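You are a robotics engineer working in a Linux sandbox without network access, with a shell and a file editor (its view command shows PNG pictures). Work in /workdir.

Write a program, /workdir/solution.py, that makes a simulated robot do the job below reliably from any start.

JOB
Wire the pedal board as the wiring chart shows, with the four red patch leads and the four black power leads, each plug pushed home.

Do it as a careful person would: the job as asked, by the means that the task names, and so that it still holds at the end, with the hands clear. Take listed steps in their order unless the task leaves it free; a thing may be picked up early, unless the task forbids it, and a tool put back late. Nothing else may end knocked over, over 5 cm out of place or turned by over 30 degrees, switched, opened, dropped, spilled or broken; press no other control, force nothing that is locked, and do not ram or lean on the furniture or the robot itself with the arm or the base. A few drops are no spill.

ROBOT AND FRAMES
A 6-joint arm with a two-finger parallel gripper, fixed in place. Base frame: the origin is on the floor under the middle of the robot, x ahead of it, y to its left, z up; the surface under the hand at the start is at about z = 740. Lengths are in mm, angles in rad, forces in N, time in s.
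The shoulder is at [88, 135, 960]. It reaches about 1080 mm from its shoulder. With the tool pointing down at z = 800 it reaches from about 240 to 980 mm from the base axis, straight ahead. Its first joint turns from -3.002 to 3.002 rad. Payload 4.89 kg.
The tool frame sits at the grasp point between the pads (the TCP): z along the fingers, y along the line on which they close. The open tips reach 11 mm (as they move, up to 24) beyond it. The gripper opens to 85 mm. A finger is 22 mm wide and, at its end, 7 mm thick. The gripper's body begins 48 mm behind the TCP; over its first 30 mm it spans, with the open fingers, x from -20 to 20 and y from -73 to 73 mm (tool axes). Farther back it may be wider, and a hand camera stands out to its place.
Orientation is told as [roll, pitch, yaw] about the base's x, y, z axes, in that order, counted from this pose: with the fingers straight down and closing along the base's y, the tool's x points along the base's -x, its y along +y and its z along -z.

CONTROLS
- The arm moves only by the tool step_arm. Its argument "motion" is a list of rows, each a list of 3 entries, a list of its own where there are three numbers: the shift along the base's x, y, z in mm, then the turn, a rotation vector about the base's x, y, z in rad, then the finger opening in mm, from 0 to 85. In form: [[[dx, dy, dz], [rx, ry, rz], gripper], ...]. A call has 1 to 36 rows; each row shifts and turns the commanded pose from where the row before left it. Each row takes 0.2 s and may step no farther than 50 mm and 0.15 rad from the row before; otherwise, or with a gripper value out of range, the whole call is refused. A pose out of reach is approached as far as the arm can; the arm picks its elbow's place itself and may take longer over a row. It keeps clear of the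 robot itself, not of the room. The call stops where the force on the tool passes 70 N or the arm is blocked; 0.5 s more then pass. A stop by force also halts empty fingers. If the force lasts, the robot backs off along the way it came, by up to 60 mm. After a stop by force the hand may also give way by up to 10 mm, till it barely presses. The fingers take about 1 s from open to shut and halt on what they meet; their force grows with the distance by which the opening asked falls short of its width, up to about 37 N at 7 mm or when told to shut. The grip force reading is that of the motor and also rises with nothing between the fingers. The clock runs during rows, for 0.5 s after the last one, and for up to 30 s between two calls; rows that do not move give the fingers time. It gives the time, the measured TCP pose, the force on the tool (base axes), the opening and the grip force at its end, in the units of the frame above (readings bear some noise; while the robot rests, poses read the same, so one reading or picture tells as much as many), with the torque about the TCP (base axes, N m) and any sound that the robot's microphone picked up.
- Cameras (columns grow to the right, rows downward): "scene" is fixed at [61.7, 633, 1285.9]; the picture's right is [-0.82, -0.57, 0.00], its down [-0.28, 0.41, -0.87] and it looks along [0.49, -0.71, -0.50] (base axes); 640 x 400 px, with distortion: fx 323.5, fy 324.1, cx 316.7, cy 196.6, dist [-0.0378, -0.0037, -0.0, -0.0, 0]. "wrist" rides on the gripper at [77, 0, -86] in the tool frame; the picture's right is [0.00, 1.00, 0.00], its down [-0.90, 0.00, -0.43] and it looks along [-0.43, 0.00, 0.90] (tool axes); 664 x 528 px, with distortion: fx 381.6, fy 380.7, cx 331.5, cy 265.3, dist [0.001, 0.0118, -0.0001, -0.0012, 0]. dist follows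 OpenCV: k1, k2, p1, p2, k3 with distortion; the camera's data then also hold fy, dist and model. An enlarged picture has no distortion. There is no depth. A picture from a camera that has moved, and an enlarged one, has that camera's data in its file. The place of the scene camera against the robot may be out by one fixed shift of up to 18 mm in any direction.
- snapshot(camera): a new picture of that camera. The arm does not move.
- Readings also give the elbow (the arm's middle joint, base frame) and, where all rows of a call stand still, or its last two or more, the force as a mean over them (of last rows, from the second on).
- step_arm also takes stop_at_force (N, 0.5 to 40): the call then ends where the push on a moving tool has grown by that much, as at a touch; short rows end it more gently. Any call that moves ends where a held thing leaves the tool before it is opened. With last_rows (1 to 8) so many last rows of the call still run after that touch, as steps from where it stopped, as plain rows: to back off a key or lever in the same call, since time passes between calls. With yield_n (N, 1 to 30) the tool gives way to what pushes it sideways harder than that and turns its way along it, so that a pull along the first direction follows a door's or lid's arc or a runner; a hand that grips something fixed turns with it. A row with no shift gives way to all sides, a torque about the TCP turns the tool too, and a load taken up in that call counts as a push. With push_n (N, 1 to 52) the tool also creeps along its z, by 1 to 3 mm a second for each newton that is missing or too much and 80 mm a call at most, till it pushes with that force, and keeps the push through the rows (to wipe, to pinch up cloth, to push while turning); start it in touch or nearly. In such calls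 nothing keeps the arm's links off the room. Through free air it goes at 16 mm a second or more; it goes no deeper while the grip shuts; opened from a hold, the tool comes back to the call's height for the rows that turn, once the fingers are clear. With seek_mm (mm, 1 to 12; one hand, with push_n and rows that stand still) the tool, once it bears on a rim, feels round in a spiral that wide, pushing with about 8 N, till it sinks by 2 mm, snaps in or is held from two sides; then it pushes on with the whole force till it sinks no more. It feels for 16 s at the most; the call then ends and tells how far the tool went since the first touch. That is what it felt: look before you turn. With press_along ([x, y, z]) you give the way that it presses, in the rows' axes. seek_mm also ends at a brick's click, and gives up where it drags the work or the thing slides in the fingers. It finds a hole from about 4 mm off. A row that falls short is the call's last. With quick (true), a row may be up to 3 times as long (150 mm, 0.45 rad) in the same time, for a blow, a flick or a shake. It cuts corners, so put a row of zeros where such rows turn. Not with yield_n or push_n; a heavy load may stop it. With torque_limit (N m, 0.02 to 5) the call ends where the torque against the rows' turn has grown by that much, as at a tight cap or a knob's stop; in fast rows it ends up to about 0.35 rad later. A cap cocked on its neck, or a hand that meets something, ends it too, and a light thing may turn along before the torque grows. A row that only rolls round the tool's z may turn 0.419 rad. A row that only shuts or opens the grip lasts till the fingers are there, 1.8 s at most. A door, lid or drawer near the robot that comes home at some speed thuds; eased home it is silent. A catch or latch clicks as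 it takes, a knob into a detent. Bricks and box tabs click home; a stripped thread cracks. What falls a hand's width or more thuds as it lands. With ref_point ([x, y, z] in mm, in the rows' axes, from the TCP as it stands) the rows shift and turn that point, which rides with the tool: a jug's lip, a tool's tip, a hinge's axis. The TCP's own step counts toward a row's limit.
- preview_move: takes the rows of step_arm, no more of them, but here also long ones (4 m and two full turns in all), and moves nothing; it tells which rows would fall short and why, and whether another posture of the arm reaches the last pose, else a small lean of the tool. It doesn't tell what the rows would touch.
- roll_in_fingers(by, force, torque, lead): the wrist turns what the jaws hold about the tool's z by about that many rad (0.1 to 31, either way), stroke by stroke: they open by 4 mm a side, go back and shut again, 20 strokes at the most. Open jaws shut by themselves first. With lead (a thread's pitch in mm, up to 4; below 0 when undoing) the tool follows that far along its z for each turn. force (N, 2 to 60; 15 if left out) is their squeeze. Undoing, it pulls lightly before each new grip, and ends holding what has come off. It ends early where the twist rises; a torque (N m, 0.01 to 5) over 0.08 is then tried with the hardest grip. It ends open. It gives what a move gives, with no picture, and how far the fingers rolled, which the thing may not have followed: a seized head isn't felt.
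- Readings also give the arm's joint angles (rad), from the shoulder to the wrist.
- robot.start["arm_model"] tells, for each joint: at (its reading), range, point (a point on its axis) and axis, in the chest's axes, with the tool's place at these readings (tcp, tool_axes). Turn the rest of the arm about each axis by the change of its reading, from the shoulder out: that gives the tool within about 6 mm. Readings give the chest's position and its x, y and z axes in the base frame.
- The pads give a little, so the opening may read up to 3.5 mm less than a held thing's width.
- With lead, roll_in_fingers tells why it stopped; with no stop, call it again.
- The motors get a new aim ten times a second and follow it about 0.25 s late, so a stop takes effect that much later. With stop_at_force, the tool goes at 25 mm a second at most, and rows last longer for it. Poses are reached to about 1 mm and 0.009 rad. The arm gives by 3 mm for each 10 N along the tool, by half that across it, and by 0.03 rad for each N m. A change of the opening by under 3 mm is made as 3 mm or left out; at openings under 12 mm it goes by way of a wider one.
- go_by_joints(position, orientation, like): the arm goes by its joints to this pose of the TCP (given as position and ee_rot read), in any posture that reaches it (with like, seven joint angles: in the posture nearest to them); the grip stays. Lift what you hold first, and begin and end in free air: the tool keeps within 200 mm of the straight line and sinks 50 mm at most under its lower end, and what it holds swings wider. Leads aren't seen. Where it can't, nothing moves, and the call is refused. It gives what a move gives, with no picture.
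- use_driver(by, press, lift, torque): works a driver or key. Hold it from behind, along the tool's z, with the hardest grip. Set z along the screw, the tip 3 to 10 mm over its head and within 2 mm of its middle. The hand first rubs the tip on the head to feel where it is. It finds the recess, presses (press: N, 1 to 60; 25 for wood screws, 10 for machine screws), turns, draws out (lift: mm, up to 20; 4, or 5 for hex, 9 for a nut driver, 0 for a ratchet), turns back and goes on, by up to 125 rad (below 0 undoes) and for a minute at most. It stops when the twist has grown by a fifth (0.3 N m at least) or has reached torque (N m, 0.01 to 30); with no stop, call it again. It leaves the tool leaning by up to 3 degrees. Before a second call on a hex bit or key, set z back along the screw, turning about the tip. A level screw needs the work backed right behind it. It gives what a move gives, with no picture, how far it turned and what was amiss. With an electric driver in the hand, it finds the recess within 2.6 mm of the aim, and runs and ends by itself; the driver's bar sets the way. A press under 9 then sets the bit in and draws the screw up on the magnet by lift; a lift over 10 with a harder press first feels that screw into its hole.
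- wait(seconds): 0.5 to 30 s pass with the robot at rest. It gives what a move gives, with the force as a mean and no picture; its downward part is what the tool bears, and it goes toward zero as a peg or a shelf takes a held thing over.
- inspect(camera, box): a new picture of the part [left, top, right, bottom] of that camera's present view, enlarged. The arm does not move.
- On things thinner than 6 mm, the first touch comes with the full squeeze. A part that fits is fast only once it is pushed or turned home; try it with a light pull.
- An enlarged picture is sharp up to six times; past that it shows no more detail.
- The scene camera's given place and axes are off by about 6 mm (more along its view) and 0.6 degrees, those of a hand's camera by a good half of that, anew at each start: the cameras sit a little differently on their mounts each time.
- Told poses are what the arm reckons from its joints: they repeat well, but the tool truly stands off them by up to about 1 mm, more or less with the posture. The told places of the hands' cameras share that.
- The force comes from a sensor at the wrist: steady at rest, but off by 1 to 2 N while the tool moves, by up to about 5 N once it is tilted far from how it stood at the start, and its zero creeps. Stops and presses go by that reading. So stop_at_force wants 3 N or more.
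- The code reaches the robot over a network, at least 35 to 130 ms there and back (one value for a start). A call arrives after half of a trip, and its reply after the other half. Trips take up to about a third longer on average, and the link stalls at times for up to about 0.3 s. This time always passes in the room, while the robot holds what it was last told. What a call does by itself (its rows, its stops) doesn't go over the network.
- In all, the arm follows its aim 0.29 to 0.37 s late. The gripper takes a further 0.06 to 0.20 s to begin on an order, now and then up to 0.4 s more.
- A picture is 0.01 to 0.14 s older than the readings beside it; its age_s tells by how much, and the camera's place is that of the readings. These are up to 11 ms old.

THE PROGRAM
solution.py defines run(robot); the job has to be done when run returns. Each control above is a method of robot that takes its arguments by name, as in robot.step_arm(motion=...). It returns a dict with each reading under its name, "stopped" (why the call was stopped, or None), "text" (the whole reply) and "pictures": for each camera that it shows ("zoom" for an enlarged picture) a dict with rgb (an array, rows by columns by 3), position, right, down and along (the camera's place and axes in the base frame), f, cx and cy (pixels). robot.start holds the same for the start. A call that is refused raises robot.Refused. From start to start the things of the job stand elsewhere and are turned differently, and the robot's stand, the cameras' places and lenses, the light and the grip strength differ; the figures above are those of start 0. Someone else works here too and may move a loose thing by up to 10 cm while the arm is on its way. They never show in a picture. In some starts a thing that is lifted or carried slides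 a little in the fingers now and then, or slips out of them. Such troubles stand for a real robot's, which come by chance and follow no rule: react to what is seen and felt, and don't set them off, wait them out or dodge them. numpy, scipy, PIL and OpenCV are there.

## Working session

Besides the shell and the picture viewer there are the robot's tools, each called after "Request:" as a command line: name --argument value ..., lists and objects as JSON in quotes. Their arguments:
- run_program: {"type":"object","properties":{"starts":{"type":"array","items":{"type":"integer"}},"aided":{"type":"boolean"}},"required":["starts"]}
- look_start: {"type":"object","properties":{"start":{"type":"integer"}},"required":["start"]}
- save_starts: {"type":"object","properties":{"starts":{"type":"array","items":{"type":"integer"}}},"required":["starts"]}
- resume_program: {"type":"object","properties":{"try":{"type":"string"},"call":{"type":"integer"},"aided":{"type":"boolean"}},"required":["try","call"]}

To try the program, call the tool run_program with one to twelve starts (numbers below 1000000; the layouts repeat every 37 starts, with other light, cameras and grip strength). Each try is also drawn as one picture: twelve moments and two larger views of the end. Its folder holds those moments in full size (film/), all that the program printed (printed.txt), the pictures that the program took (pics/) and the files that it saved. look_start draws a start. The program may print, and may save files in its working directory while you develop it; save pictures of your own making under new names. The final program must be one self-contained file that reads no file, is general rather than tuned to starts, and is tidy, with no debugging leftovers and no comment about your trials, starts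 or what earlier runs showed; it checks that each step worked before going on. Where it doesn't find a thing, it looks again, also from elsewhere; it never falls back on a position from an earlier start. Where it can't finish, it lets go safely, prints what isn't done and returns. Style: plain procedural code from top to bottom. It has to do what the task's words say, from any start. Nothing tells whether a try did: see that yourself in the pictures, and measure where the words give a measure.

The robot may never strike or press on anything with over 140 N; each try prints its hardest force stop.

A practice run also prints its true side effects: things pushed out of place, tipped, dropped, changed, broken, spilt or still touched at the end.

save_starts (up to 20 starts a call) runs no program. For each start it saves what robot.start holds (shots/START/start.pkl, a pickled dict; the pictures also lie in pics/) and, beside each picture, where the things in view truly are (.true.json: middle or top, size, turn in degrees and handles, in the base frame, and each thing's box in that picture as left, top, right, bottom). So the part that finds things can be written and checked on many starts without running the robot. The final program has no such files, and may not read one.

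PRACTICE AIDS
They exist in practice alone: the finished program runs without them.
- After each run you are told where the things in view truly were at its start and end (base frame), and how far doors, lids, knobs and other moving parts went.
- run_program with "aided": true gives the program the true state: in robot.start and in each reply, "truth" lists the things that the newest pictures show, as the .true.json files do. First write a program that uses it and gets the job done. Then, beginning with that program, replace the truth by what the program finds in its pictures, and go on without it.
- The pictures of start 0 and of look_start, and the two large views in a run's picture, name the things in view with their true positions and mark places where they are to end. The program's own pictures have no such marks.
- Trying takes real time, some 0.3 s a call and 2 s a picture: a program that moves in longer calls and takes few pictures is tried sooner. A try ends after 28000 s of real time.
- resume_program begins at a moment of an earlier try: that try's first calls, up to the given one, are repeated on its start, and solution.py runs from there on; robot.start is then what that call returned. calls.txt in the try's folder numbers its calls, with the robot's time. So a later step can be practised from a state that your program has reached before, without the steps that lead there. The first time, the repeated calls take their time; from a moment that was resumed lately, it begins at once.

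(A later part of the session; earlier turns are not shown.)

```bash
cd /workdir && wc -l src/* && cat src/a_head.py src/b_motion.py src/c_camera.py
```

```text
   56 src/a_head.py
   91 src/b_motion.py
   64 src/c_camera.py
  123 src/d_board.py
  235 src/e_survey.py
  116 src/f_close.py
  157 src/g_room.py
   86 src/h_plan.py
  234 src/i_hand.py
   54 src/z_run.py
   48 src/zz_dbg.py
 1264 total
"""Wire the pedal board: red leads from each OUT to the next IN, black ones from the supply."""
import itertools
from types import SimpleNamespace

import cv2
import numpy as np
from scipy import ndimage
from scipy.optimize import least_squares
from scipy.spatial.transform import Rotation

UP = np.array([0.0, 0.0, 1.0])

# Each socket: the plug it takes, and its place along the board (mm left of the supply's middle).
SOCKETS = {
    "AMP IN": ("red", 322),
    "DELAY OUT": ("red", 251), "DELAY 9V": ("black", 220), "DELAY IN": ("red", 189),
    "CHORUS OUT": ("red", 147), "CHORUS 9V": ("black", 116), "CHORUS IN": ("red", 85),
    "SUPPLY 4": ("black", 45), "SUPPLY 3": ("black", 15),
    "SUPPLY 2": ("black", -15), "SUPPLY 1": ("black", -45),
    "PHASE OUT": ("red", -85), "PHASE 9V": ("black", -116), "PHASE IN": ("red", -147),
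    "DRIVE OUT": ("red", -189), "DRIVE 9V": ("black", -220), "DRIVE IN": ("red", -251),
}
CHART = [
    ("DRIVE OUT", "PHASE IN"), ("PHASE OUT", "CHORUS IN"),
    ("CHORUS OUT", "DELAY IN"), ("DELAY OUT", "AMP IN"),
    ("SUPPLY 1", "DRIVE 9V"), ("SUPPLY 2", "PHASE 9V"),
    ("SUPPLY 3", "CHORUS 9V"), ("SUPPLY 4", "DELAY 9V"),
]
MATES = dict(CHART + [link[::-1] for link in CHART])
# Lengths and radii of a lead's parts. A plug's place is the middle of its body's front face;
# the fingers hold it so far behind that and lean back to keep the hand off the amp; pushed, it dips a little.
SHAPES = {
    "red": SimpleNamespace(pin=30.0, body=30.0, sleeve=10.0, cable=285.0, pin_radius=3.2, radius=7.0,
                           sleeve_radii=(4.7, 3.1), cable_radius=2.5, hold=17.0, lean=-0.22, dip=1.0),
    "black": SimpleNamespace(pin=10.0, body=26.0, sleeve=10.0, cable=305.0, pin_radius=2.75, radius=5.75,
                             sleeve_radii=(4.4, 2.3), cable_radius=1.75, hold=16.0, lean=-0.14, dip=1.8),
}
BENCH_Z = 740.0
SOCKET_HEIGHT = 35.0
HOME_DEPTH = 1.1        # how far beyond a socket's rim the body of a plug that is home ends
PEDAL_HEIGHT = 56.0
CARRY_HEIGHT = 57.0
ARM = SimpleNamespace(foot=(60.0, 0.0, 960.0), offset=134.0, span=817.0, wrist=100.0, hand=242.0)
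FINGER_REACH = 24.3     # from the TCP to the tips of nearly shut fingers
FINGER_HALF_WIDTH = 11.0
FINGER_PLAY = 2.5       # between an open finger and what it is about to grip

# The board's frame has its origin on the bench under the middle of the supply's front face:
# x into the sockets, y along the board to the left, z up. All work is done in that frame.
state = SimpleNamespace()


class Trouble(Exception):
    """The job can't go on."""


# ---------------------------------------------------------------- moving the hand

def turn(yaw, pitch=0.0, roll=0.0):
    """The hand's attitude as a matrix; a pitch below zero points the fingers ahead."""
    return Rotation.from_euler("xyz", [roll, pitch, yaw]).as_matrix()


def heading(yaw, pitch=0.0):
    """Unit vectors for yaws and upward pitches."""
    yaw, pitch = np.broadcast_arrays(yaw, pitch)
    return np.stack([np.cos(yaw) * np.cos(pitch), np.sin(yaw) * np.cos(pitch), np.sin(pitch)], -1)


def wrapped(angle):
    return (angle + np.pi) % (2 * np.pi) - np.pi


def measured_pose():
    """The TCP's place and attitude by the last reading, in the base frame."""
    roll, pitch, yaw = state.reply["ee_rot"]
    return np.array(state.reply["position"]), turn(yaw, pitch, roll)


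def hand_pose():
    """The TCP's place and attitude by the last reading, in the board's frame."""
    place, attitude = measured_pose()
    return (place - state.origin) @ state.axes, state.axes.T @ attitude


def felt_force():
    """The force on the tool by the last reading, in the board's axes."""
    return np.array(state.reply.get("mean force", state.reply["ft_force"])) @ state.axes


def in_reach(place, attitude):
    """Whether the arm gets the hand into a pose without stretching out fully."""
    up = state.axes @ attitude[:, 2]
    wrist = state.origin + state.axes @ place + ARM.hand * up - ARM.foot
    side = heading(np.arctan2(wrist[1], wrist[0]) + np.arccos(ARM.offset / np.hypot(*wrist[:2])))
    link = np.cross(side, up)
    return np.linalg.norm(wrist - ARM.offset * side - ARM.wrist * link / np.linalg.norm(link)) < ARM.span - 12


def send(rows, **options):
    """Run rows of step_arm; tells whether all of them ran."""
    for first in range(0, len(rows), 36):
        state.reply = state.robot.step_arm(motion=rows[first:first + 36], **options)
        state.heard += str(state.reply.get("heard", ""))
        if state.reply["stopped"] or "out of reach" in state.reply["text"]:
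            state.aim = measured_pose()
            return False
    return True


def move(*legs, opening=None, rest=1, **options):
    """Go through legs of (place, attitude, mm a row) in straight lines; tells whether it arrived."""
    if opening is not None:
        state.opening = float(opening)
    rows = []
    for place, attitude, pace in legs:
        start, facing = state.aim
        shift = state.origin + state.axes @ place - start
        swing = Rotation.from_matrix(state.axes @ attitude @ facing.T).as_rotvec()
        count = int(max(np.linalg.norm(shift) / pace, np.linalg.norm(swing) / 0.13)) + 1
        share = np.linspace(0, 1, count + 1)[:, None]
        # The arm takes rows to 0.1 mm and 0.001 rad, so they are rounded without adding up errors.
        shifts, swings = np.round(share * shift, 1), np.round(share * swing, 3)
        rows += [[a.tolist(), b.tolist(), state.opening]
                 for a, b in zip(np.diff(shifts, axis=0), np.diff(swings, axis=0))]
        state.aim = start + shifts[-1], Rotation.from_rotvec(swings[-1]).as_matrix() @ facing
    return send(rows + [[[0, 0, 0], [0, 0, 0], state.opening]] * rest, **options)


def go(place, attitude, opening):
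    """Go to a pose in free air, and bring the reckoned aim in line with where the hand comes to rest."""
    move((place, attitude, 45), opening=opening, rest=2)
    (aim, facing), (place, attitude) = state.aim, measured_pose()
    swing = Rotation.from_matrix(attitude @ facing.T).as_rotvec()
    share = 1.0 if np.linalg.norm(place - aim) > 2 or np.linalg.norm(swing) > 0.02 else 0.35
    state.aim = aim + share * (place - aim), Rotation.from_rotvec(share * swing).as_matrix() @ facing


def feel_along(*poses):
    """Go slowly through poses of (place, attitude), unless something resists twice; tells whether it arrived."""
    return all(any(move((*pose, 5), rest=0, stop_at_force=4.5) for _ in range(2)) for pose in poses)


def set_fingers(opening):
    move(opening=opening, rest=3)


# ---------------------------------------------------------------- the hand camera

CAMERA_AT = np.array([-77.0, 0.0, 86.0])
CAMERA_AXES = np.array([[0, 0.902, 0.431], [1, 0, 0], [0, 0.431, -0.902]])


def snapshot():
    return state.robot.snapshot(camera="wrist")["pictures"]["wrist"]


def enlarged(box):
    return state.robot.inspect(camera="wrist", box=[int(edge) for edge in box])["pictures"]["zoom"]


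def camera_pose(picture):
    """The camera's place and axes in the board's frame, corrected for how it sits on its mount."""
    axes = np.array([picture["right"], picture["down"], picture["along"]]).T
    place = picture["position"] + axes @ state.mount[:3]
    axes = axes @ Rotation.from_rotvec(state.mount[3:]).as_matrix()
    return (place - state.origin) @ state.axes, state.axes.T @ axes


def project(picture, points):
    """The pixels at which a picture shows points."""
    place, axes = camera_pose(picture)
    seen = (points - place) @ axes
    depth = np.maximum(seen[..., 2], 1.0)
    x, y = seen[..., 0] / depth, seen[..., 1] / depth
    if "dist" in picture:
        k1, k2, p1, p2, k3 = picture["dist"]
        r2 = np.minimum(x * x + y * y, 1.6)
        gain = 1 + r2 * (k1 + r2 * (k2 + r2 * k3))
        x, y = (x * gain + 2 * p1 * x * y + p2 * (r2 + 2 * x * x),
                y * gain + 2 * p2 * x * y + p1 * (r2 + 2 * y * y))
    return np.stack([x * picture["f"] + picture["cx"],
                     y * picture.get("fy", picture["f"]) + picture["cy"]], -1)


def sample(image, pixels):
    """An image's values at a two-dimensional array of pixels; zero outside the image."""
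    return cv2.remap(np.asarray(image, np.float32), pixels.astype(np.float32), None, cv2.INTER_LINEAR)


def flat_view(picture, xs, ys, height):
    """The picture laid flat on a level plane: rows along x, columns along y."""
    points = np.stack(np.meshgrid(xs, ys, [height], indexing="ij"), -1)[:, :, 0]
    return sample(picture["rgb"], project(picture, points))


def best_match(image, pattern, mask=None):
    """How well a pattern matches an image at best, and by how many cells that is off the image's middle."""
    match = cv2.matchTemplate(image, np.float32(pattern), cv2.TM_CCOEFF_NORMED, mask=mask)
    match = np.where(np.abs(match) <= 1.001, match, 0)
    i, j = np.unravel_index(match.argmax(), match.shape)
    if min(i, j) == 0 or max(i, j) == len(match) - 1:
        return 0.0, np.zeros(2)
    fine = [0.5 * (a - c) / (a - 2 * b + c) for a, b, c in (match[i - 1:i + 2, j], match[i, j - 1:j + 2])]
    return match[i, j], np.add((i, j), fine) - len(match) // 2


def soft_step(value):
    return 0.5 + 0.5 * np.tanh(value)
```

```bash
cd /workdir && cat src/d_board.py src/e_survey.py
```

```text
# ---------------------------------------------------------------- finding the board

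def set_frame(origin, yaw):
    state.origin, state.axes = np.array(origin, float), turn(yaw)


def board_yaw():
    return np.arctan2(state.axes[1, 0], state.axes[0, 0])


def spot_pedals(picture):
    """Set the board's frame roughly from its blue, orange and green pedals, if they are in view."""
    cell = 4.0
    place = camera_pose(picture)[0]
    xs, ys = (np.arange(middle - 700, middle + 700, cell) for middle in place[:2])
    view = flat_view(picture, xs, ys, PEDAL_HEIGHT)
    hue, saturation, value = cv2.split(cv2.cvtColor(view / 255, cv2.COLOR_RGB2HSV))
    found = []
    for low, high, least in ((200, 245, 0.45), (14, 40, 0.68), (95, 170, 0.35)):
        mask = (hue > low) & (hue < high) & (saturation > least) & (value > 0.12)
        mask = ndimage.binary_opening(ndimage.binary_fill_holes(mask), iterations=2)
        _, _, sizes, middles = cv2.connectedComponentsWithStats(mask.astype(np.uint8))
        found.append([middle[::-1] * cell + [xs[0], ys[0]] for size, middle in zip(sizes, middles)
                      if 3000 < size[cv2.CC_STAT_AREA] * cell ** 2 < 14000])
    for blue, orange, green in itertools.product(*found):
        left = (blue - green) / np.linalg.norm(blue - green)
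        if max(np.linalg.norm(blue - orange - 232 * left), np.linalg.norm(orange - green - 104 * left)) < 22:
            ahead = np.array([left[1], -left[0]])
            origin = (blue + orange) / 2 - 45 * ahead
            set_frame([*origin, BENCH_Z], np.arctan2(ahead[1], ahead[0]))
            return True
    return False


def socket_place(name):
    return np.array([0.0, SOCKETS[name][1], SOCKET_HEIGHT])


def shape_for(name):
    return SHAPES[SOCKETS[name][0]]


def see_socket(picture, name, reach):
    """Where an empty socket shows on the board's front, within reach of its expected place, or None."""
    cell = 0.25
    steps = np.arange(-reach - 10, reach + 10.01, cell)
    points = socket_place(name) + np.stack(np.meshgrid([0], steps, steps, indexing="ij"), -1)[0]
    face = sample(picture["rgb"].max(2), project(picture, points))
    radius = np.hypot(*np.meshgrid(*[np.arange(-10, 10.01, cell)] * 2))
    if SOCKETS[name][0] == "red":
        pattern, mask = soft_step((radius - 3.5) / 0.4), radius < 6.5
    else:
        pattern = soft_step((radius - 7.5) / 0.4) + 0.6 * np.exp(-((radius - 3.3) / 0.5) ** 2)
        mask = radius < 9.5
    likeness, shift = best_match(face, pattern, np.float32(mask))
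    return socket_place(name) + np.r_[0, shift * cell] if likeness > 0.87 else None


def fit_board(pictures, reach):
    """Fit the board's frame and the camera's mount to the sockets seen; tells whether they agree."""
    sightings = []
    for picture in pictures:
        seen = {name: see_socket(picture, name, reach) for name in SOCKETS}
        names = [name for name in SOCKETS if seen[name] is not None]
        if len(names) >= 3:
            sightings.append((picture, np.array([socket_place(name) for name in names]),
                              project(picture, np.array([seen[name] for name in names]))))
    if len(sightings) < 0.7 * len(pictures):
        return False

    def misfit(values):
        set_frame(values[:3], values[3])
        state.mount = values[4:].copy()
        errors = [(project(picture, points) - pixels).ravel() for picture, points, pixels in sightings]
        return np.concatenate(errors + [values[4:7] / 30, values[7:] * 20])

    guess = np.r_[state.origin, board_yaw(), state.mount]
    best = least_squares(misfit, guess, loss="soft_l1", f_scale=0.4, x_scale="jac").x
    return np.median(np.abs(misfit(best)[:-6])) < 0.6


def measure_board():
    """Look at the sockets from several sides; tells whether board and camera are now known exactly."""
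    views = [(0, 0, -0.35, 0), (200, 0, -0.35, 0), (30, 0.5, -0.35, 0), (0, 0, -0.35, -0.4),
             (0, 0, -0.7, 0), (0, 0, -0.35, 0.4), (-30, -0.5, -0.35, 0), (-170, 0, -0.35, 0), (0, 0, 0, 0)]
    pictures = []
    for along, yaw, pitch, roll in views:
        go([-60, along, 115 if pitch else 85], turn(yaw, pitch, roll), 85)
        pictures.append(snapshot())
        if len(pictures) == 1 and not fit_board(pictures, 14):
            return False
    return fit_board(pictures, 8) and fit_board(pictures, 3)


def find_board():
    """Look over the benches from above, one stretch after another, till the board is found."""
    for height, reach in ((370, 700), (440, 560)):
        for bearing in (-0.7, -0.35, 0.0, 0.35, 0.7, -1.0):
            set_frame([0, 0, BENCH_Z], 0)
            state.mount = np.zeros(6)
            here, attitude = hand_pose()
            there = [reach * np.cos(bearing), reach * np.sin(bearing), height]
            move(([*here[:2], height], attitude, 45), (there, turn(0, -0.15), 45), opening=85)
            if spot_pedals(snapshot()) and measure_board():
                return
    raise Trouble("the pedal board wasn't found")


def follow_board(picture):
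    """Keep the frame on the board, by how the outer pedals' tops showed at first; tells whether it has moved."""
    margin = 120
    tops = [flat_view(picture, np.arange(2.0 - margin, 95 + margin), np.arange(y - 42.0 - margin, y + 42 + margin),
                      PEDAL_HEIGHT) for y in (-220, 220)]
    state.pedal_tops = state.pedal_tops or [top[margin:-margin, margin:-margin] for top in tops]
    likeness, (right, left) = zip(*map(best_match, tops, state.pedal_tops))
    dbg("board", likeness, right, left)  #DBG
    if min(likeness) < 0.5 or abs(right[1] - left[1]) > 15 or np.abs([right, left]).max() < 1.0:
        return False
    set_frame(state.origin + state.axes[:, :2] @ (right + left) / 2, board_yaw() + (right[0] - left[0]) / 440)
    dbg("NOTE", "BOARDMOVED")  #DBG
    return True


# ---------------------------------------------------------------- seeing the leads from above

MAP_X = np.arange(-400.0, 60.0)
MAP_Y = np.arange(-520.0, 600.0)
TRACE_STEPS = 30
LOOKOUTS = [(-170, 40, 510), (-190, 180, 510), (-290, -70, 480)]


def new_plug(kind, place, yaw, pitch=0.0, socket=None):
    return SimpleNamespace(kind=kind, place=np.array(place, float), yaw=yaw, pitch=pitch, socket=socket)


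def seated_plug(name, gap=0.0):
    return new_plug(SOCKETS[name][0], socket_place(name) - [gap, 0, 0], 0.0, socket=name)


def along_plug(plug, distance):
    """Points on a plug's axis, so far ahead of its body's front face."""
    return plug.place + np.multiply.outer(distance, heading(plug.yaw, plug.pitch))


def colour_maps(rgb, blur):
    """How surely each pixel is red, and how surely grey (black or metal), beside the brown bench."""
    level = np.log(cv2.GaussianBlur(np.float32(rgb / state.bench_colour), (0, 0), blur) + 0.02)
    return {"red": soft_step((level[..., 0] - level[..., 1] - 0.5) / 0.2),
            "grey": soft_step((level[..., 2] - level[..., 0] - 0.22) / 0.11),
            "level": level[..., 0]}


def bench_maps(pictures):
    """Maps of the bench at 1 mm a cell, from pictures that were taken at one place."""
    views = [flat_view(picture, MAP_X, MAP_Y, 5.0) for picture in pictures]
    seen = [ndimage.binary_erosion(view.max(2) > 0, iterations=3) for view in views]
    before_board = np.outer((MAP_X > -240) & (MAP_X < -30), (MAP_Y > -300) & (MAP_Y < 330))
    whole, covered = views[0], seen[0]
    for view, part in zip(views[1:], seen[1:]):
        both = covered & part
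        whole = np.where(covered[..., None], whole, view * whole[both].mean() / view[both].mean())
        covered = covered | part
    state.bench_colour = np.median(whole[covered & before_board], axis=0)
    whole[~covered | np.outer(MAP_X > -4, (MAP_Y > -305) & (MAP_Y < 400))] = state.bench_colour
    maps = colour_maps(whole, 0.7)
    level = maps["level"]
    disc = cv2.getStructuringElement(cv2.MORPH_ELLIPSE, (9, 9))
    dark_line = soft_step((cv2.morphologyEx(level, cv2.MORPH_BLACKHAT, disc) - 0.45) / 0.2)
    dark_line *= 1 - cv2.dilate(maps["red"], disc)
    maps["black"] = maps["grey"] * soft_step((-0.1 - level) / 0.12)
    maps["metal"] = soft_step((level + 0.25 * maps["grey"] - 0.1) / 0.15) * (1 - maps["red"])
    # A plug's body goes on under a cable of the other colour that lies across it.
    dark = soft_step((0.1 - level) / 0.15)
    maps["red body"] = np.maximum(maps["red"], dark * cv2.morphologyEx(maps["red"], cv2.MORPH_CLOSE, disc))
    maps["red body"] = np.maximum(maps["red body"], 0.7 * cv2.dilate(maps["black"], None) * cv2.dilate(maps["red"], disc))
    maps["black body"] = np.maximum(maps["black"], 0.7 * cv2.dilate(maps["red"], None) * cv2.dilate(maps["black"], disc))
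    maps["black cable"] = np.maximum(np.maximum(maps["black"], dark_line), 0.55 * cv2.dilate(maps["red"], None))
    maps["red cable"] = np.maximum(maps["red"], 0.4 * maps["black"])
    for kind in SHAPES:
        maps[kind + " cable"][~covered] = 0.5
        maps[kind + " cable"] = cv2.GaussianBlur(maps[kind + " cable"], (0, 0), 0.8)
    maps["eye"] = camera_pose(pictures[0])[0]
    maps["rgb"] = whole  #DBG
    brown = (maps["grey"] < 0.3) & (maps["red"] < 0.3)
    state.front_edge = bench_edge(brown & (level > 0.5))
    state.left_edge = 330 + np.sum((brown & covered)[before_board.any(1)][:, MAP_Y > 330].mean(0) > 0.15)
    return maps


def bench_edge(wood):
    """The bench's front edge as x for each y of the map, from where its pale wooden lip begins."""
    wood = ndimage.binary_opening(wood, np.ones((3, 15))) & (MAP_X < -150)[:, None]
    columns = np.flatnonzero(wood.any(0) & (np.abs(MAP_Y) < 300))
    if len(columns) < 100:
        return np.full(len(MAP_Y), MAP_X[0])
    lip = MAP_X[-1] - wood[::-1, columns].argmax(0)
    half = len(columns) // 2
    slope = np.median((lip[-half:] - lip[:half]) / (columns[-half:] - columns[:half]))
    return np.median(lip - slope * MAP_Y[columns]) + slope * MAP_Y - 10


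def read_map(maps, name, x, y, z=5.0):
    """A map's values where it shows the points of two-dimensional arrays x, y, z."""
    eye = maps["eye"]
    stretch = (eye[2] - 5.0) / (eye[2] - z)
    return sample(maps[name], np.stack([eye[1] + (y - eye[1]) * stretch - MAP_Y[0],
                                        eye[0] + (x - eye[0]) * stretch - MAP_X[0]], -1))


# What a lying plug looks like: map, weight, places along its axis, places across it.
LOOKS = {
    "red": [("red body", 0.6, range(-28, 0, 4), (-5, -2, 2, 5)), ("red", -0.4, range(-28, 0, 4), (-9, 9)),
            ("red", -0.2, (-33, 3), (-5, 0, 5)), ("black", 0.15, (-37, -35, -33), (-1, 1)),
            ("metal", 0.13, range(5, 29, 4), (-1, 1)), ("grey", 0.12, range(5, 29, 4), (-1, 1))],
    "black": [("black body", 0.65, range(-24, -1, 3), (-4.2, -2.5, 2.5, 4.2)),
              ("black", -0.4, range(-24, -1, 3), (-8, 8)), ("black", -0.15, (-32, 3), (-5.5, 5.5)),
              ("black", 0.15, range(-42, -26, 3), (0,)), ("metal", 0.2, (3, 5, 7), (-1, 0, 1)),
              ("black", -0.1, (12, 15, 18), (0,))],
}


def plug_likeness(maps, kind, poses):
    """How well the maps fit a lying plug at each pose (x, y of the body's middle, and yaw)."""
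    x, y, yaw = poses.T[:, :, None]
    total = 0.0
    for name, weight, alongs, acrosses in LOOKS[kind]:
        along, across = (grid.ravel() for grid in np.meshgrid(alongs, acrosses))
        along = along + SHAPES[kind].body / 2
        total = total + weight * read_map(maps, name, x + along * np.cos(yaw) - across * np.sin(yaw),
                                          y + along * np.sin(yaw) + across * np.cos(yaw),
                                          SHAPES[kind].radius).mean(1)
    return total


def find_loose_plugs(maps, kind, seated):
    """The plugs of one kind that lie on the bench, the clearest first."""
    shape, eye = SHAPES[kind], maps["eye"]
    bulk = cv2.GaussianBlur(maps[kind + " body"], (0, 0), 3.0)
    likely = (bulk > 0.6) & (cv2.blur(maps[kind], (31, 31)) < 0.8) & (bulk > cv2.dilate(bulk, None) - 0.04)
    likely &= (MAP_X[:, None] > state.front_edge) & (MAP_Y < state.left_edge + 30)
    spots = np.unique(np.argwhere(likely) // 3, axis=0) * 3 + [MAP_X[0] + 1, MAP_Y[0] + 1]
    for plug in seated:
        body = along_plug(plug, np.linspace(-shape.body - 4, 0, 8))
        body = eye[:2] + (body - eye)[:, :2] * (eye[2] - 5) / (eye[2] - SOCKET_HEIGHT)
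        spots = spots[np.linalg.norm(spots[:, None] - body, axis=2).min(1) > shape.radius]
    yaws = np.linspace(-np.pi, np.pi, 36, endpoint=False)
    rough = []
    for spot in spots:
        poses = np.column_stack([np.tile(spot, (len(yaws), 1)), yaws])
        likeness = plug_likeness(maps, kind, poses)
        rough.append((likeness.max(), poses[likeness.argmax()]))
    nearby = np.array(list(itertools.product(np.linspace(-2.1, 2.1, 7), np.linspace(-2.1, 2.1, 7),
                                             np.linspace(-0.16, 0.16, 9))))
    plugs = []
    for likeness, pose in sorted(rough, key=lambda entry: -entry[0]):
        bodies = [along_plug(plug, np.linspace(-shape.body - 4, 4, 12))[:, :2] for plug in plugs]
        if likeness < 0.38 or any(np.linalg.norm(body - pose[:2], axis=1).min() < 8 for body in bodies):
            continue
        likeness = plug_likeness(maps, kind, pose + nearby)
        x, y, yaw = pose + nearby[np.argsort(-likeness)[:6]].mean(0)
        plugs.append(new_plug(kind, [x, y, shape.radius] + heading(yaw) * shape.body / 2, wrapped(yaw)))
        plugs[-1].likeness = likeness.max()
    return sorted((plug for plug in plugs if plug.likeness > 0.46), key=lambda plug: -plug.likeness)


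def cable_height(plug, distance):
    """About how high a cable runs, so far along it from its plug."""
    low = SHAPES[plug.kind].cable_radius
    return low + (plug.place[2] - low) * np.cos(np.minimum(distance / 125.0, 1) * np.pi / 2) ** 2


def trace_half(maps, plug):
    """The likeliest ways of a cable from a plug to its middle: points, last headings and costs."""
    shape = SHAPES[plug.kind]
    step = shape.cable / 2 / TRACE_STEPS
    bends = np.array([-0.5, -0.32, -0.18, -0.07, 0, 0.07, 0.18, 0.32, 0.5])
    ways = along_plug(plug, -shape.body - shape.sleeve)[None, None, :2]
    yaws, costs = np.array([plug.yaw + np.pi]), np.zeros(1)
    for count in range(1, TRACE_STEPS + 1):
        parent = np.repeat(np.arange(len(ways)), len(bends))
        bend = np.tile(bends, len(ways))
        yaws = yaws[parent] + bend
        stride = step * heading(yaws)[:, :2]
        ends = ways[parent, -1] + stride
        probes = np.stack([ends, ends - stride / 2], 1)
        shown = read_map(maps, plug.kind + " cable", probes[..., 0], probes[..., 1],
                         cable_height(plug, count * step)).mean(1)
        costs = costs[parent] + 2.0 * (1 - shown) ** 2 + 3.0 * bend ** 2
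        order = np.argsort(costs)
        cells = np.round(np.column_stack([ends / 1.5, yaws / 0.15]))[order] @ [1e6, 1e3, 1]
        keep = order[np.sort(np.unique(cells, return_index=True)[1])[:350]]
        ways = np.concatenate([ways[parent[keep]], ends[keep, None]], 1)
        yaws, costs = yaws[keep], costs[keep]
    heights = cable_height(plug, step * np.arange(TRACE_STEPS + 1))
    return np.dstack([ways, np.tile(heights, (len(ways), 1))]), yaws, costs


def join_halves(one, other):
    """The cheapest cable made of two traced halves: its cost and its points."""
    gap = other[0][None, :, -1, :2] - one[0][:, None, -1, :2]
    forward = heading(one[1])[:, None, :2]
    lengthwise = (gap * forward).sum(2)
    sideways = gap[..., 1] * forward[..., 0] - gap[..., 0] * forward[..., 1]
    costs = (one[2][:, None] + other[2] + 3.0 * wrapped(one[1][:, None] - other[1] + np.pi) ** 2
             + np.minimum((lengthwise / 9) ** 2 + (sideways / 4) ** 2, 40))
    i, j = np.unravel_index(costs.argmin(), costs.shape)
    return costs[i, j], np.concatenate([one[0][i], other[0][j][-2::-1]])


def strangeness(one, other):
    """How far two plugs are from where the two ends of any one lead were last known to be."""
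    gaps = [sum(min(np.linalg.norm(new.place - old.place), 40) for new, old in zip((one, other), ends))
            for lead in state.leads if lead.kind == one.kind for ends in (lead.plugs, lead.plugs[::-1])]
    return min(gaps, default=0.0)


def find_leads(maps, kind):
    """The four leads of one kind, each with its two plugs and its cable; fewer where plugs don't show."""
    seated = [seated_plug(name) for name in sorted(state.filled) if SOCKETS[name][0] == kind]
    plugs = (seated + find_loose_plugs(maps, kind, seated))[:12]
    halves = [trace_half(maps, plug) for plug in plugs]
    doubts = [-10 if plug.socket else 30 * max(0.8 - plug.likeness, 0) for plug in plugs]
    options = {}
    for i, j in itertools.combinations(range(len(plugs)), 2):
        misfit, cable = join_halves(halves[i], halves[j])
        if misfit < 38:
            cost = misfit + doubts[i] + doubts[j] + 0.15 * strangeness(plugs[i], plugs[j])
            options[i, j] = SimpleNamespace(kind=kind, plugs=[plugs[i], plugs[j]], cable=cable, cost=cost)
            options[i, j].misfit = misfit  #DBG
    choices = [pairs for count in range(5) for pairs in itertools.combinations(options, count)
               if len(set(sum(pairs, ()))) == 2 * count]
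    return [options[pair] for pair in min(choices, key=lambda pairs: sum(options[p].cost - 45 for p in pairs))]


def go_to_lookout(eye=LOOKOUTS[0]):
    """Bring the camera to a place high over the bench, facing the leads."""
    attitude = turn(0, 0, np.arctan2(40 - eye[1], eye[2])) @ turn(0, 0.2 + np.arctan2(eye[0] + 170, eye[2]))
    go(eye - attitude @ CAMERA_AT, attitude, 14)


def survey():
    """Look down on the bench and work out how the leads lie; look from elsewhere if one is missing."""
    best = []
    for eye in LOOKOUTS:
        for _ in range(4):
            go_to_lookout(eye)
            if eye is not LOOKOUTS[0] or not follow_board(snapshot()):
                break
        maps = bench_maps([enlarged([0, 5, 400, 321]), enlarged([264, 5, 664, 321])])
        leads = find_leads(maps, "red") + find_leads(maps, "black")
        dbg_survey(maps, leads)  #DBG
        best = max(best, leads, key=len)
        if len(best) == len(CHART):
            break
    state.leads = best
    state.wired |= {frozenset(plug.socket for plug in lead.plugs) for lead in best} & set(map(frozenset, CHART))
```

```bash
cd /workdir && cat src/f_close.py src/g_room.py src/h_plan.py
```

```text
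# ---------------------------------------------------------------- seeing one plug from near by

def outline(kind):
    """Points of a plug's outline: place along the axis, radius, angle round it, and the end faced."""
    shape = SHAPES[kind]
    back = -shape.body - shape.sleeve
    runs = [(3, shape.pin - 2, shape.pin_radius, shape.pin_radius, 6),
            (-shape.body + 1, -1, shape.radius, shape.radius, 14),
            (-shape.body - 2, back + 1, shape.sleeve_radii[0] - 0.35, shape.sleeve_radii[1] + 0.2, 5)]
    points = [(along, radius, angle, 0) for first, last, wide, narrow, count in runs for angle in (0, np.pi)
              for along, radius in np.linspace((first, wide), (last, narrow), count)]
    rims = [(0, shape.radius, 1, 16), (shape.pin - 0.6, shape.pin_radius - 0.2, 1, 8),
            (-shape.body, shape.radius - 0.3, -1, 16), (back, shape.sleeve_radii[1], -1, 4)]
    points += [(along, radius, angle, end) for along, radius, end, count in rims
               for angle in np.linspace(0.35, np.pi - 0.35, count)]
    return np.array(points).T


def outline_pixels(picture, points, poses, margin):
    """For poses (x, y, z, yaw, pitch) of a plug, pixels just inside and just outside of its outline."""
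    along, radius, angle, end = points[:, None, :, None]
    axis = heading(poses[:, 3], poses[:, 4])[:, None]
    middle = poses[:, None, :3] + along * axis
    sight = middle - camera_pose(picture)[0]
    sight /= np.linalg.norm(sight, axis=2, keepdims=True)
    across = np.cross(axis, sight)
    across /= np.linalg.norm(across, axis=2, keepdims=True)
    facing = np.sign((sight * axis).sum(2, keepdims=True)) * np.cross(axis, across)
    rim = middle + radius * (np.cos(angle) * across + end * np.sin(angle) * facing)
    outward = margin * (np.cos(angle) * across + end * np.sin(angle) * np.cross(sight, across))
    return project(picture, rim - outward), project(picture, rim + outward)


def search(score, guess, spread):
    """Climb to the best of score(poses, margin) by ever narrower random tries."""
    chance = np.random.default_rng(0)
    tries = guess + chance.normal(size=(900, len(guess))) * spread
    for margin in np.geomspace(1.8, 0.5, 12):
        best = tries[np.argsort(-score(tries, margin))[:30]]
        tries = best.mean(0) + chance.normal(size=(250, 30)) @ (best - best.mean(0)) * 1.25 / np.sqrt(30)
    return best.mean(0), score(best.mean(0)[None], 0.7)[0]


def outline_fit(kind, points, views, poses, margin):
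    """How well a plug's outline stands out from the bench in views of (picture, colour maps), up to 1."""
    on_red = (points[1] > 6) & (kind == "red")
    total = 0.0
    for picture, colours in views:
        inner, outer = outline_pixels(picture, points, poses, margin)
        red, grey = (sample(colours[name], inner) - sample(colours[name], outer) for name in ("red", "grey"))
        contrast = np.maximum(np.where(on_red, red, grey), -0.1)
        total = total + (1 - (1 - contrast) ** 2).mean(1)
    return total / len(views)


def fit_lying_plug(plug, pictures):
    """A plug's exact pose by its outline, and how well that fits."""
    half, points = SHAPES[plug.kind].body / 2, outline(plug.kind)
    points[1, points[0] > 0] *= 0.62    # the pin's flanks mirror the bench, so it looks thinner
    views = [(picture, colour_maps(picture["rgb"], 1.3)) for picture in pictures]

    def score(poses, margin):
        poses = poses + np.pad(heading(poses[:, 3], poses[:, 4]) * half, ((0, 0), (0, 2)))
        return outline_fit(plug.kind, points, views, poses, margin)

    pose, fit = search(score, np.r_[along_plug(plug, -half), plug.yaw, plug.pitch], [2.0, 2.0, 2.0, 0.06, 0.06])
    return new_plug(plug.kind, pose[:3] + heading(*pose[3:]) * half, wrapped(pose[3]), pose[4]), fit


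def picture_of(point, width):
    """An enlarged picture, so many pixels of the whole view wide, round a point."""
    place, attitude = hand_pose()
    seen = ((point - place) @ attitude - CAMERA_AT) @ CAMERA_AXES
    lens = state.lens
    size = np.array(lens["rgb"].shape[1::-1])
    half = size * width / size[0] / 2
    middle = np.clip(seen[:2] / seen[2] * lens["f"] + [lens["cx"], lens["cy"]], half, size - half)
    return enlarged([*(middle - half), *(middle + half)])


def look_closely(plug):
    """Look at a plug from both sides above it; gives its exact pose, or None if it isn't there."""
    middle = along_plug(plug, -8.0)
    yaw = np.clip(wrapped(2 * plug.yaw) / 2, -0.4, 0.4)
    pictures, roll = [], 0.42
    for _ in range(2):
        for tilt in np.arange(0, 0.6, 0.04):
            attitude = turn(yaw, 0, roll - tilt) @ turn(0, -0.15 - 0.7 * tilt)
            place = middle + attitude @ [0, 0, 120]
            place[0] = min(place[0], -55)
            if in_reach(place, attitude):
                break
        go(place, attitude, 20)
        pictures.append(picture_of(middle, 210))
        roll = min(-0.42, roll - tilt - 0.65)
    found, fit = fit_lying_plug(plug, pictures)
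    dbg("close", plug, found, fit)  #DBG
    return found if fit > 0.38 else None


def see_seat(name):
    """How far the plug in a socket is from home, seen from where the hand is; None if the socket is empty."""
    kind, along = SOCKETS[name]
    shape, points = SHAPES[kind], outline(kind)
    picture = picture_of(socket_place(name) - [24, 0, 0], 175)
    if see_socket(picture, name, 4) is not None:
        dbg("seat", name, None)  #DBG
        return None
    poses = np.array(list(itertools.product(np.arange(-shape.pin, 4, 0.25), along + np.linspace(-1.8, 1.8, 13),
                                            [SOCKET_HEIGHT], [0], [0])))
    fits = outline_fit(kind, points[:, points[0] < 10 - shape.body], [(picture, colour_maps(picture["rgb"], 1.3))],
                       poses, 0.5)
    dbg("seat", name, poses[fits.argmax(), :2] - [0, along], fits.max())  #DBG
    return HOME_DEPTH - poses[fits.argmax(), 0] if fits.max() > 0.25 else None


# ---------------------------------------------------------------- room for the fingers

# Corners of the gripper's body and of the camera, in the hand's axes from the TCP.
HAND_CORNERS = np.array([(x, y * side, z) for side in (-1, 1) for x, y, z in (
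    (11, 20, -24), (-11, 20, -24), (14, 36, 20), (-14, 36, 20), (20, 64, 50), (-20, 64, 50),
    (20, 64, 85), (-20, 64, 85), (37, 15, 90), (-100, 25, 70), (-55, 25, 70))])


def plug_balls(plug):
    """A plug as a row of balls: x, y, z and radius."""
    shape = SHAPES[plug.kind]
    stiff = shape.sleeve + (4 if plug.socket else -2)    # right behind a seated plug, its cable can't give way
    along = np.arange(-shape.body - stiff, shape.pin - 1, 3.0)
    on_body = (along < -3) & (along > 3 - shape.body)
    return np.column_stack([along_plug(plug, along), np.where(on_body, shape.radius, 3.5)])


def lead_balls(lead, without=None, skip=8):
    """A lead as balls, leaving out one of its plugs with so many points of the cable behind it."""
    first, last = (skip * (plug is without) for plug in lead.plugs)
    cable = lead.cable[first:len(lead.cable) - last]
    return np.concatenate([np.insert(cable, 3, SHAPES[lead.kind].cable_radius, axis=1)]
                          + [plug_balls(plug) for plug in lead.plugs if plug is not without])


def other_balls(plug, skip=8):
    return np.concatenate([lead_balls(lead, plug, skip) for lead in state.leads])


def lead_of(plug):
    return next(lead for lead in state.leads if any(plug is end for end in lead.plugs))


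def other_end(plug):
    return next((other for lead in state.leads for end, other in (lead.plugs, lead.plugs[::-1]) if end is plug), None)


def new_grasp(point, yaw, radius, lean, floor):
    """Fingers astride a point of a lead, their tips so high over the bench; far out they lean toward the arm."""
    inward = (ARM.foot - state.origin - state.axes @ point)[:2] @ (state.axes @ turn(yaw))[:2, :2] * [1, 0.3]
    inward /= np.linalg.norm(inward)
    for tilt in np.arange(0, 0.6, 0.04):
        attitude = turn(yaw, 0, -tilt * inward[1]) @ turn(0, lean + tilt * inward[0])
        height = floor + np.abs(attitude[2]) @ [FINGER_HALF_WIDTH, radius + FINGER_PLAY + 7, FINGER_REACH]
        place = point + attitude[:, 2] * (height - point[2]) / attitude[2, 2]
        if in_reach(place, attitude) and in_reach(place + 55 * UP, attitude):
            break
    return SimpleNamespace(point=point, radius=radius, floor=floor, place=place, attitude=attitude, tilt=tilt,
                           entry=np.zeros(3))


def firm_grasp(plug, shift=0.0, lean=0.0):
    """The deep grasp of a plug's body with which it can be pushed home."""
    shape = SHAPES[plug.kind]
    point = along_plug(plug, shift - shape.hold)
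    return new_grasp(point, plug.yaw, shape.radius, shape.lean + lean - plug.pitch, max(point[2] - 8.0, 0.7))


def crowding(grasp, balls, offset=(0, 0, 0)):
    """How deep the balls reach into the room that a grasp needs; below zero, how far they keep off."""
    ahead, aside, _ = np.abs((balls[:, :3] - grasp.point - offset) @ grasp.attitude).T
    top, floor = balls[:, 2] + balls[:, 3], grasp.floor + offset[2]
    thickness = np.where(balls[:, 3] > 3, np.interp(top - floor, [10, 18], [7, 13]), 7)
    depth = balls[:, 3] + np.minimum(FINGER_HALF_WIDTH - ahead, grasp.radius + FINGER_PLAY + thickness - aside)
    lies_across = (aside < grasp.radius) & (top > grasp.point[2] + offset[2] - grasp.radius + 1.5)
    return depth[lies_across | (top > floor)].max(initial=-30.0)


def meets_board(place, attitude):
    """Whether the hand would touch the pedals or the amp in a pose."""
    x, y, z = (place + HAND_CORNERS @ attitude.T).T
    return bool(np.any((x > -4) & (y > -310) & (y < 400) & (z < np.where(y > 245, 140, 78))))


def best_firm_grasp(plug, balls):
    """The firm grasp with most room, and how crowded it is. The fingers may come down farther along
    the plug, or beside and just above it, and sweep leads off it on their way to the grasp."""
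    shape = SHAPES[plug.kind]
    top = along_plug(plug, [0, -shape.body])[:, 2].max() + shape.radius + 3
    hard = (balls[:, 3] > 3) & (balls[:, 2] > 24)
    options = []
    for shift, lean in itertools.product(range(-10, 3, 2), (0.0, -0.25)):
        grasp = firm_grasp(plug, shift, lean)
        if meets_board(grasp.place, grasp.attitude) or abs(plug.yaw) > 1.6:
            continue
        lengthwise = [(ahead, 0, 0) for ahead in range(-28 - shift, 30 - shift, 2)]
        sideways = list(itertools.product((0, -8, -16), range(-33, 34, 6), [top - grasp.floor]))
        for entries, unswept in ((lengthwise, hard), (sideways, hard | (balls[:, 2] < top + 4))):
            stays = crowding(grasp, balls[unswept])
            for entry in np.array(entries) @ turn(plug.yaw).T:
                depth = max(stays, crowding(grasp, balls, entry), crowding(grasp, balls[hard], entry * [0.5, 0.5, 1]))
                cost = max(depth, -3) + 5 * (depth > 1) + 0.3 * abs(shift) - 8 * lean + 0.2 * np.linalg.norm(entry)
                if not meets_board(grasp.place + entry, grasp.attitude):
                    options.append((cost + state.chance.uniform(0, state.setbacks), depth, grasp, entry))
    if not options:
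        return None, np.inf
    _, depth, grasp, grasp.entry = min(options, key=lambda option: option[0])
    return grasp, depth


def best_light_grasp(plug):
    """The grasp with most room by which a hemmed-in plug can be moved: on its pin, body or cable."""
    shape, lead = SHAPES[plug.kind], lead_of(plug)
    cable = lead.cable if plug is lead.plugs[0] else lead.cable[::-1]
    balls, yaw = other_balls(plug), wrapped(2 * plug.yaw) / 2
    stations = [(along, shape.radius) for along in np.arange(-shape.body - 5, 6, 3.0)]
    stations += [(along, shape.pin_radius) for along in np.arange(14, shape.pin, 4.0)] + [(-shape.body - 13.5, 4.1)]
    options = []
    for (along, radius), floor in itertools.product(stations, (0.8, 3.8, 5.3)):
        point = along_plug(plug, along)
        if floor < point[2] - 1.2:
            grasp = new_grasp(point, yaw, radius, 0.0, max(floor, point[2] - 7.0))
            options.append((crowding(grasp, balls), 0.4 * floor + 0.06 * abs(along + shape.hold), grasp))
    for index in range(3, 22):
        dx, dy, _ = cable[index - 1] - cable[index + 1]
        grasp = new_grasp(cable[index], wrapped(2 * np.arctan2(dy, dx)) / 2, shape.cable_radius, 0.0, 0.0)
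        options.append((crowding(grasp, other_balls(plug, index + 8)) + 2, 4 + 0.2 * index, grasp))
    costs = [max(crowded, -2) + 6 * (crowded > 0.5) + awkward + 99 * meets_board(grasp.place, grasp.attitude)
             + state.chance.uniform(0, 1.5 * state.setbacks) for crowded, awkward, grasp in options]
    return options[np.argmin(costs)][2]


def overlap(plug, balls):
    """For each ball of a plug, how deep other balls reach into it as seen from above."""
    own = plug_balls(plug)
    return (own[:, 3:] + balls[:, 3] - np.linalg.norm(own[:, None, :2] - balls[:, :2], axis=2)).max(1)


def loose_neighbour(plug):
    """The loose plug that lies closest against a plug, if any."""
    others = [other for lead in state.leads for other in lead.plugs if other is not plug and not other.socket]
    nearness = [overlap(plug, plug_balls(other)).max() for other in others]
    return others[np.argmax(nearness)] if max(nearness, default=-np.inf) > -10 else None


def free_spot(plug, pull=None):
    """A clear place near by to lay a plug down; with pull, one that lies about that way."""
    shape, balls, partner = SHAPES[plug.kind], other_balls(plug), other_end(plug) or plug
    middle = along_plug(plug, -shape.hold)
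    balls = balls[np.argsort(np.linalg.norm(balls[:, :2] - middle[:2], axis=1))[:250]]
    eased = plug.yaw - np.clip(plug.yaw, -1.6, 1.6)
    yaws = [plug.yaw] if pull is not None else [eased - 0.35, eased, eased + 0.35]
    options = []
    for dx, dy, yaw in itertools.product(range(-100, 61, 10), range(-72, 73, 6), yaws):
        spot = new_plug(plug.kind, [middle[0] + dx, middle[1] + dy, shape.radius] + shape.hold * heading(yaw), yaw)
        x, y, _ = spot.place
        cost = (max(crowding(firm_grasp(spot), balls), -7 - state.setbacks) + 0.04 * np.hypot(dx, dy)
                + 2 * abs(yaw - plug.yaw) + max(x + shape.pin + 15, 0) + max(abs(y - 40) - 320, 0)
                + max(np.interp(y, MAP_Y, state.front_edge) + 90 - x, 0)
                + 0.2 * max(np.linalg.norm(spot.place - partner.place) - 170, 0))
        if pull is not None:
            cost += max(abs(pull[:2] @ [dx, dy] - 45) - 15, 0) + 0.15 * abs(pull[:2] @ [dy, -dx])
        options.append((cost, spot))
    options.sort(key=lambda option: option[0])
    return min(options[:150], key=lambda option: option[0] + max(overlap(option[1], balls).max(), -2))[1]


# ---------------------------------------------------------------- choosing what to do next

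def wired_lead(link):
    """About how a lead will lie once it joins two sockets."""
    kind = SOCKETS[link[0]][0]
    shape = SHAPES[kind]
    plugs = [seated_plug(name) for name in link]
    start, end = (along_plug(plug, -shape.body - shape.sleeve) for plug in plugs)
    share = np.linspace(0, 1, 4 * TRACE_STEPS + 1)
    depth = np.sqrt(shape.cable ** 2 - 1.35 * (end[1] - start[1]) ** 2) / 2 - 8
    x = start[0] - depth * 4 * share * (1 - share)
    y = start[1] + (end[1] - start[1]) * share ** 2 * (3 - 2 * share)
    z = cable_height(plugs[0], start[0] - x)
    return SimpleNamespace(kind=kind, plugs=plugs, cable=np.column_stack([x, y, z]))


def trailing_plugs(plug, name, side):
    """Where a plug may come to lie once the other end of its lead is in a socket: it swings ahead and outward."""
    x, y, z = plug.place
    gap = (y - SOCKETS[name][1]) * side
    gap = min(gap - 0.45 * (x + 20) * np.clip((150 - gap) / 110, 0.15, 1), 230)
    lag = 0.3 if plug.kind == "black" else 0.0
    return [new_plug(plug.kind, [(x + 27) * np.clip((way - 75) / 60, lag, 0.9) - 27, SOCKETS[name][1] + way * side, z],
                     side * np.clip((way - 35) / 110, -0.5, 1.15)) for way in (gap - 18, gap, gap + 18)]


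def hindrance(grasp, balls):
    """How much trouble things would give in a grasp: more if they hang over it, and most if they can't give way."""
    high = balls[balls[:, 2] > 24]
    return (np.interp(crowding(grasp, balls), [-9, 1, 12], [0, 2, 3])
            + np.interp(crowding(grasp, high), [-9, 2], [0, 4])
            + np.interp(crowding(grasp, high[high[:, 3] > 3]), [-12, 2], [0, 10]))


def plan_next_lead(leads, links):
    """The plug and socket to begin with, for the order that buries fewest waiting plugs under wired leads."""
    wired = [lead_balls(wired_lead(link)) for link in links]
    loose = [lead_balls(lead) for lead in leads]
    fixed = [lead_balls(lead) for lead in state.leads if any(plug.socket for plug in lead.plugs)]
    steps = []
    for (i, lead), (j, link) in itertools.product(enumerate(leads), enumerate(links)):
        if lead.kind != SOCKETS[link[0]][0]:
            continue
        ends = sorted(lead.plugs, key=lambda end: end.place[1])
        for plug, name, side in zip(ends, sorted(link, key=lambda name: SOCKETS[name][1]), (1, -1)):
            trailing = trailing_plugs(other_end(plug), name, side)
            grasps, shares = [firm_grasp(end) for end in [plug] + trailing], [1, 0.3, 0.4, 0.3]
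            by_fixed, by_leads, by_links = ([np.dot([hindrance(grasp, balls) for grasp in grasps], shares)
                                             for balls in group] for group in (fixed, loose, wired))
            by_leads[i] = hindrance(grasps[0], lead_balls(lead, plug))
            gap = (trailing[1].place[1] - SOCKETS[name][1]) * side
            own = (((plug.place[1] - SOCKETS[name][1]) / 110) ** 2 + 5 * grasps[0].tilt + 3 * failures_at(plug)
                   + np.interp(gap, [25, 65, 170, 230], [14, 0, 0, 2]) + sum(by_fixed)
                   + max(abs(other_end(plug).place[1] - SOCKETS[name][1]) - 200, 0) / 15)
            steps.append((i, j, plug, name, own, by_leads, by_links))
    plans = {(frozenset(), frozenset()): (0.0, None)}
    while True:
        longer = {}
        for (moved, made), (cost, first) in plans.items():
            for i, j, plug, name, own, by_leads, by_links in steps:
                if i not in moved and j not in made:
                    total = (cost + own + sum(by_leads) - sum(by_leads[k] for k in moved)
                             + sum(by_links[k] for k in made))
                    key = moved | {i}, made | {j}
                    if key not in longer or total < longer[key][0]:
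                        longer[key] = total, first or (plug, name)
        if not longer:
            return min(plans.values(), key=lambda plan: plan[0])[1]
        plans = longer


def failures_at(plug):
    """How often it has gone wrong with a plug at this place."""
    return sum(np.linalg.norm(plug.place[:2] - place[:2]) < 10 for place in state.failures)


def choose_job():
    """The loose plug to put in next and its socket, or None; a begun lead is finished first."""
    jobs = [(plug, MATES[partner.socket]) for lead in state.leads for plug, partner in (lead.plugs, lead.plugs[::-1])
            if partner.socket and not plug.socket and MATES[partner.socket] not in state.filled]
    if state.setbacks > 7 or all(failures_at(plug) > 3 for plug, _ in jobs):
        leads = [lead for lead in state.leads if not any(plug.socket for plug in lead.plugs)]
        jobs.insert(0, plan_next_lead(leads, [link for link in CHART if state.filled.isdisjoint(link)]))
    return min(filter(None, jobs), key=lambda job: failures_at(job[0]), default=None)
```

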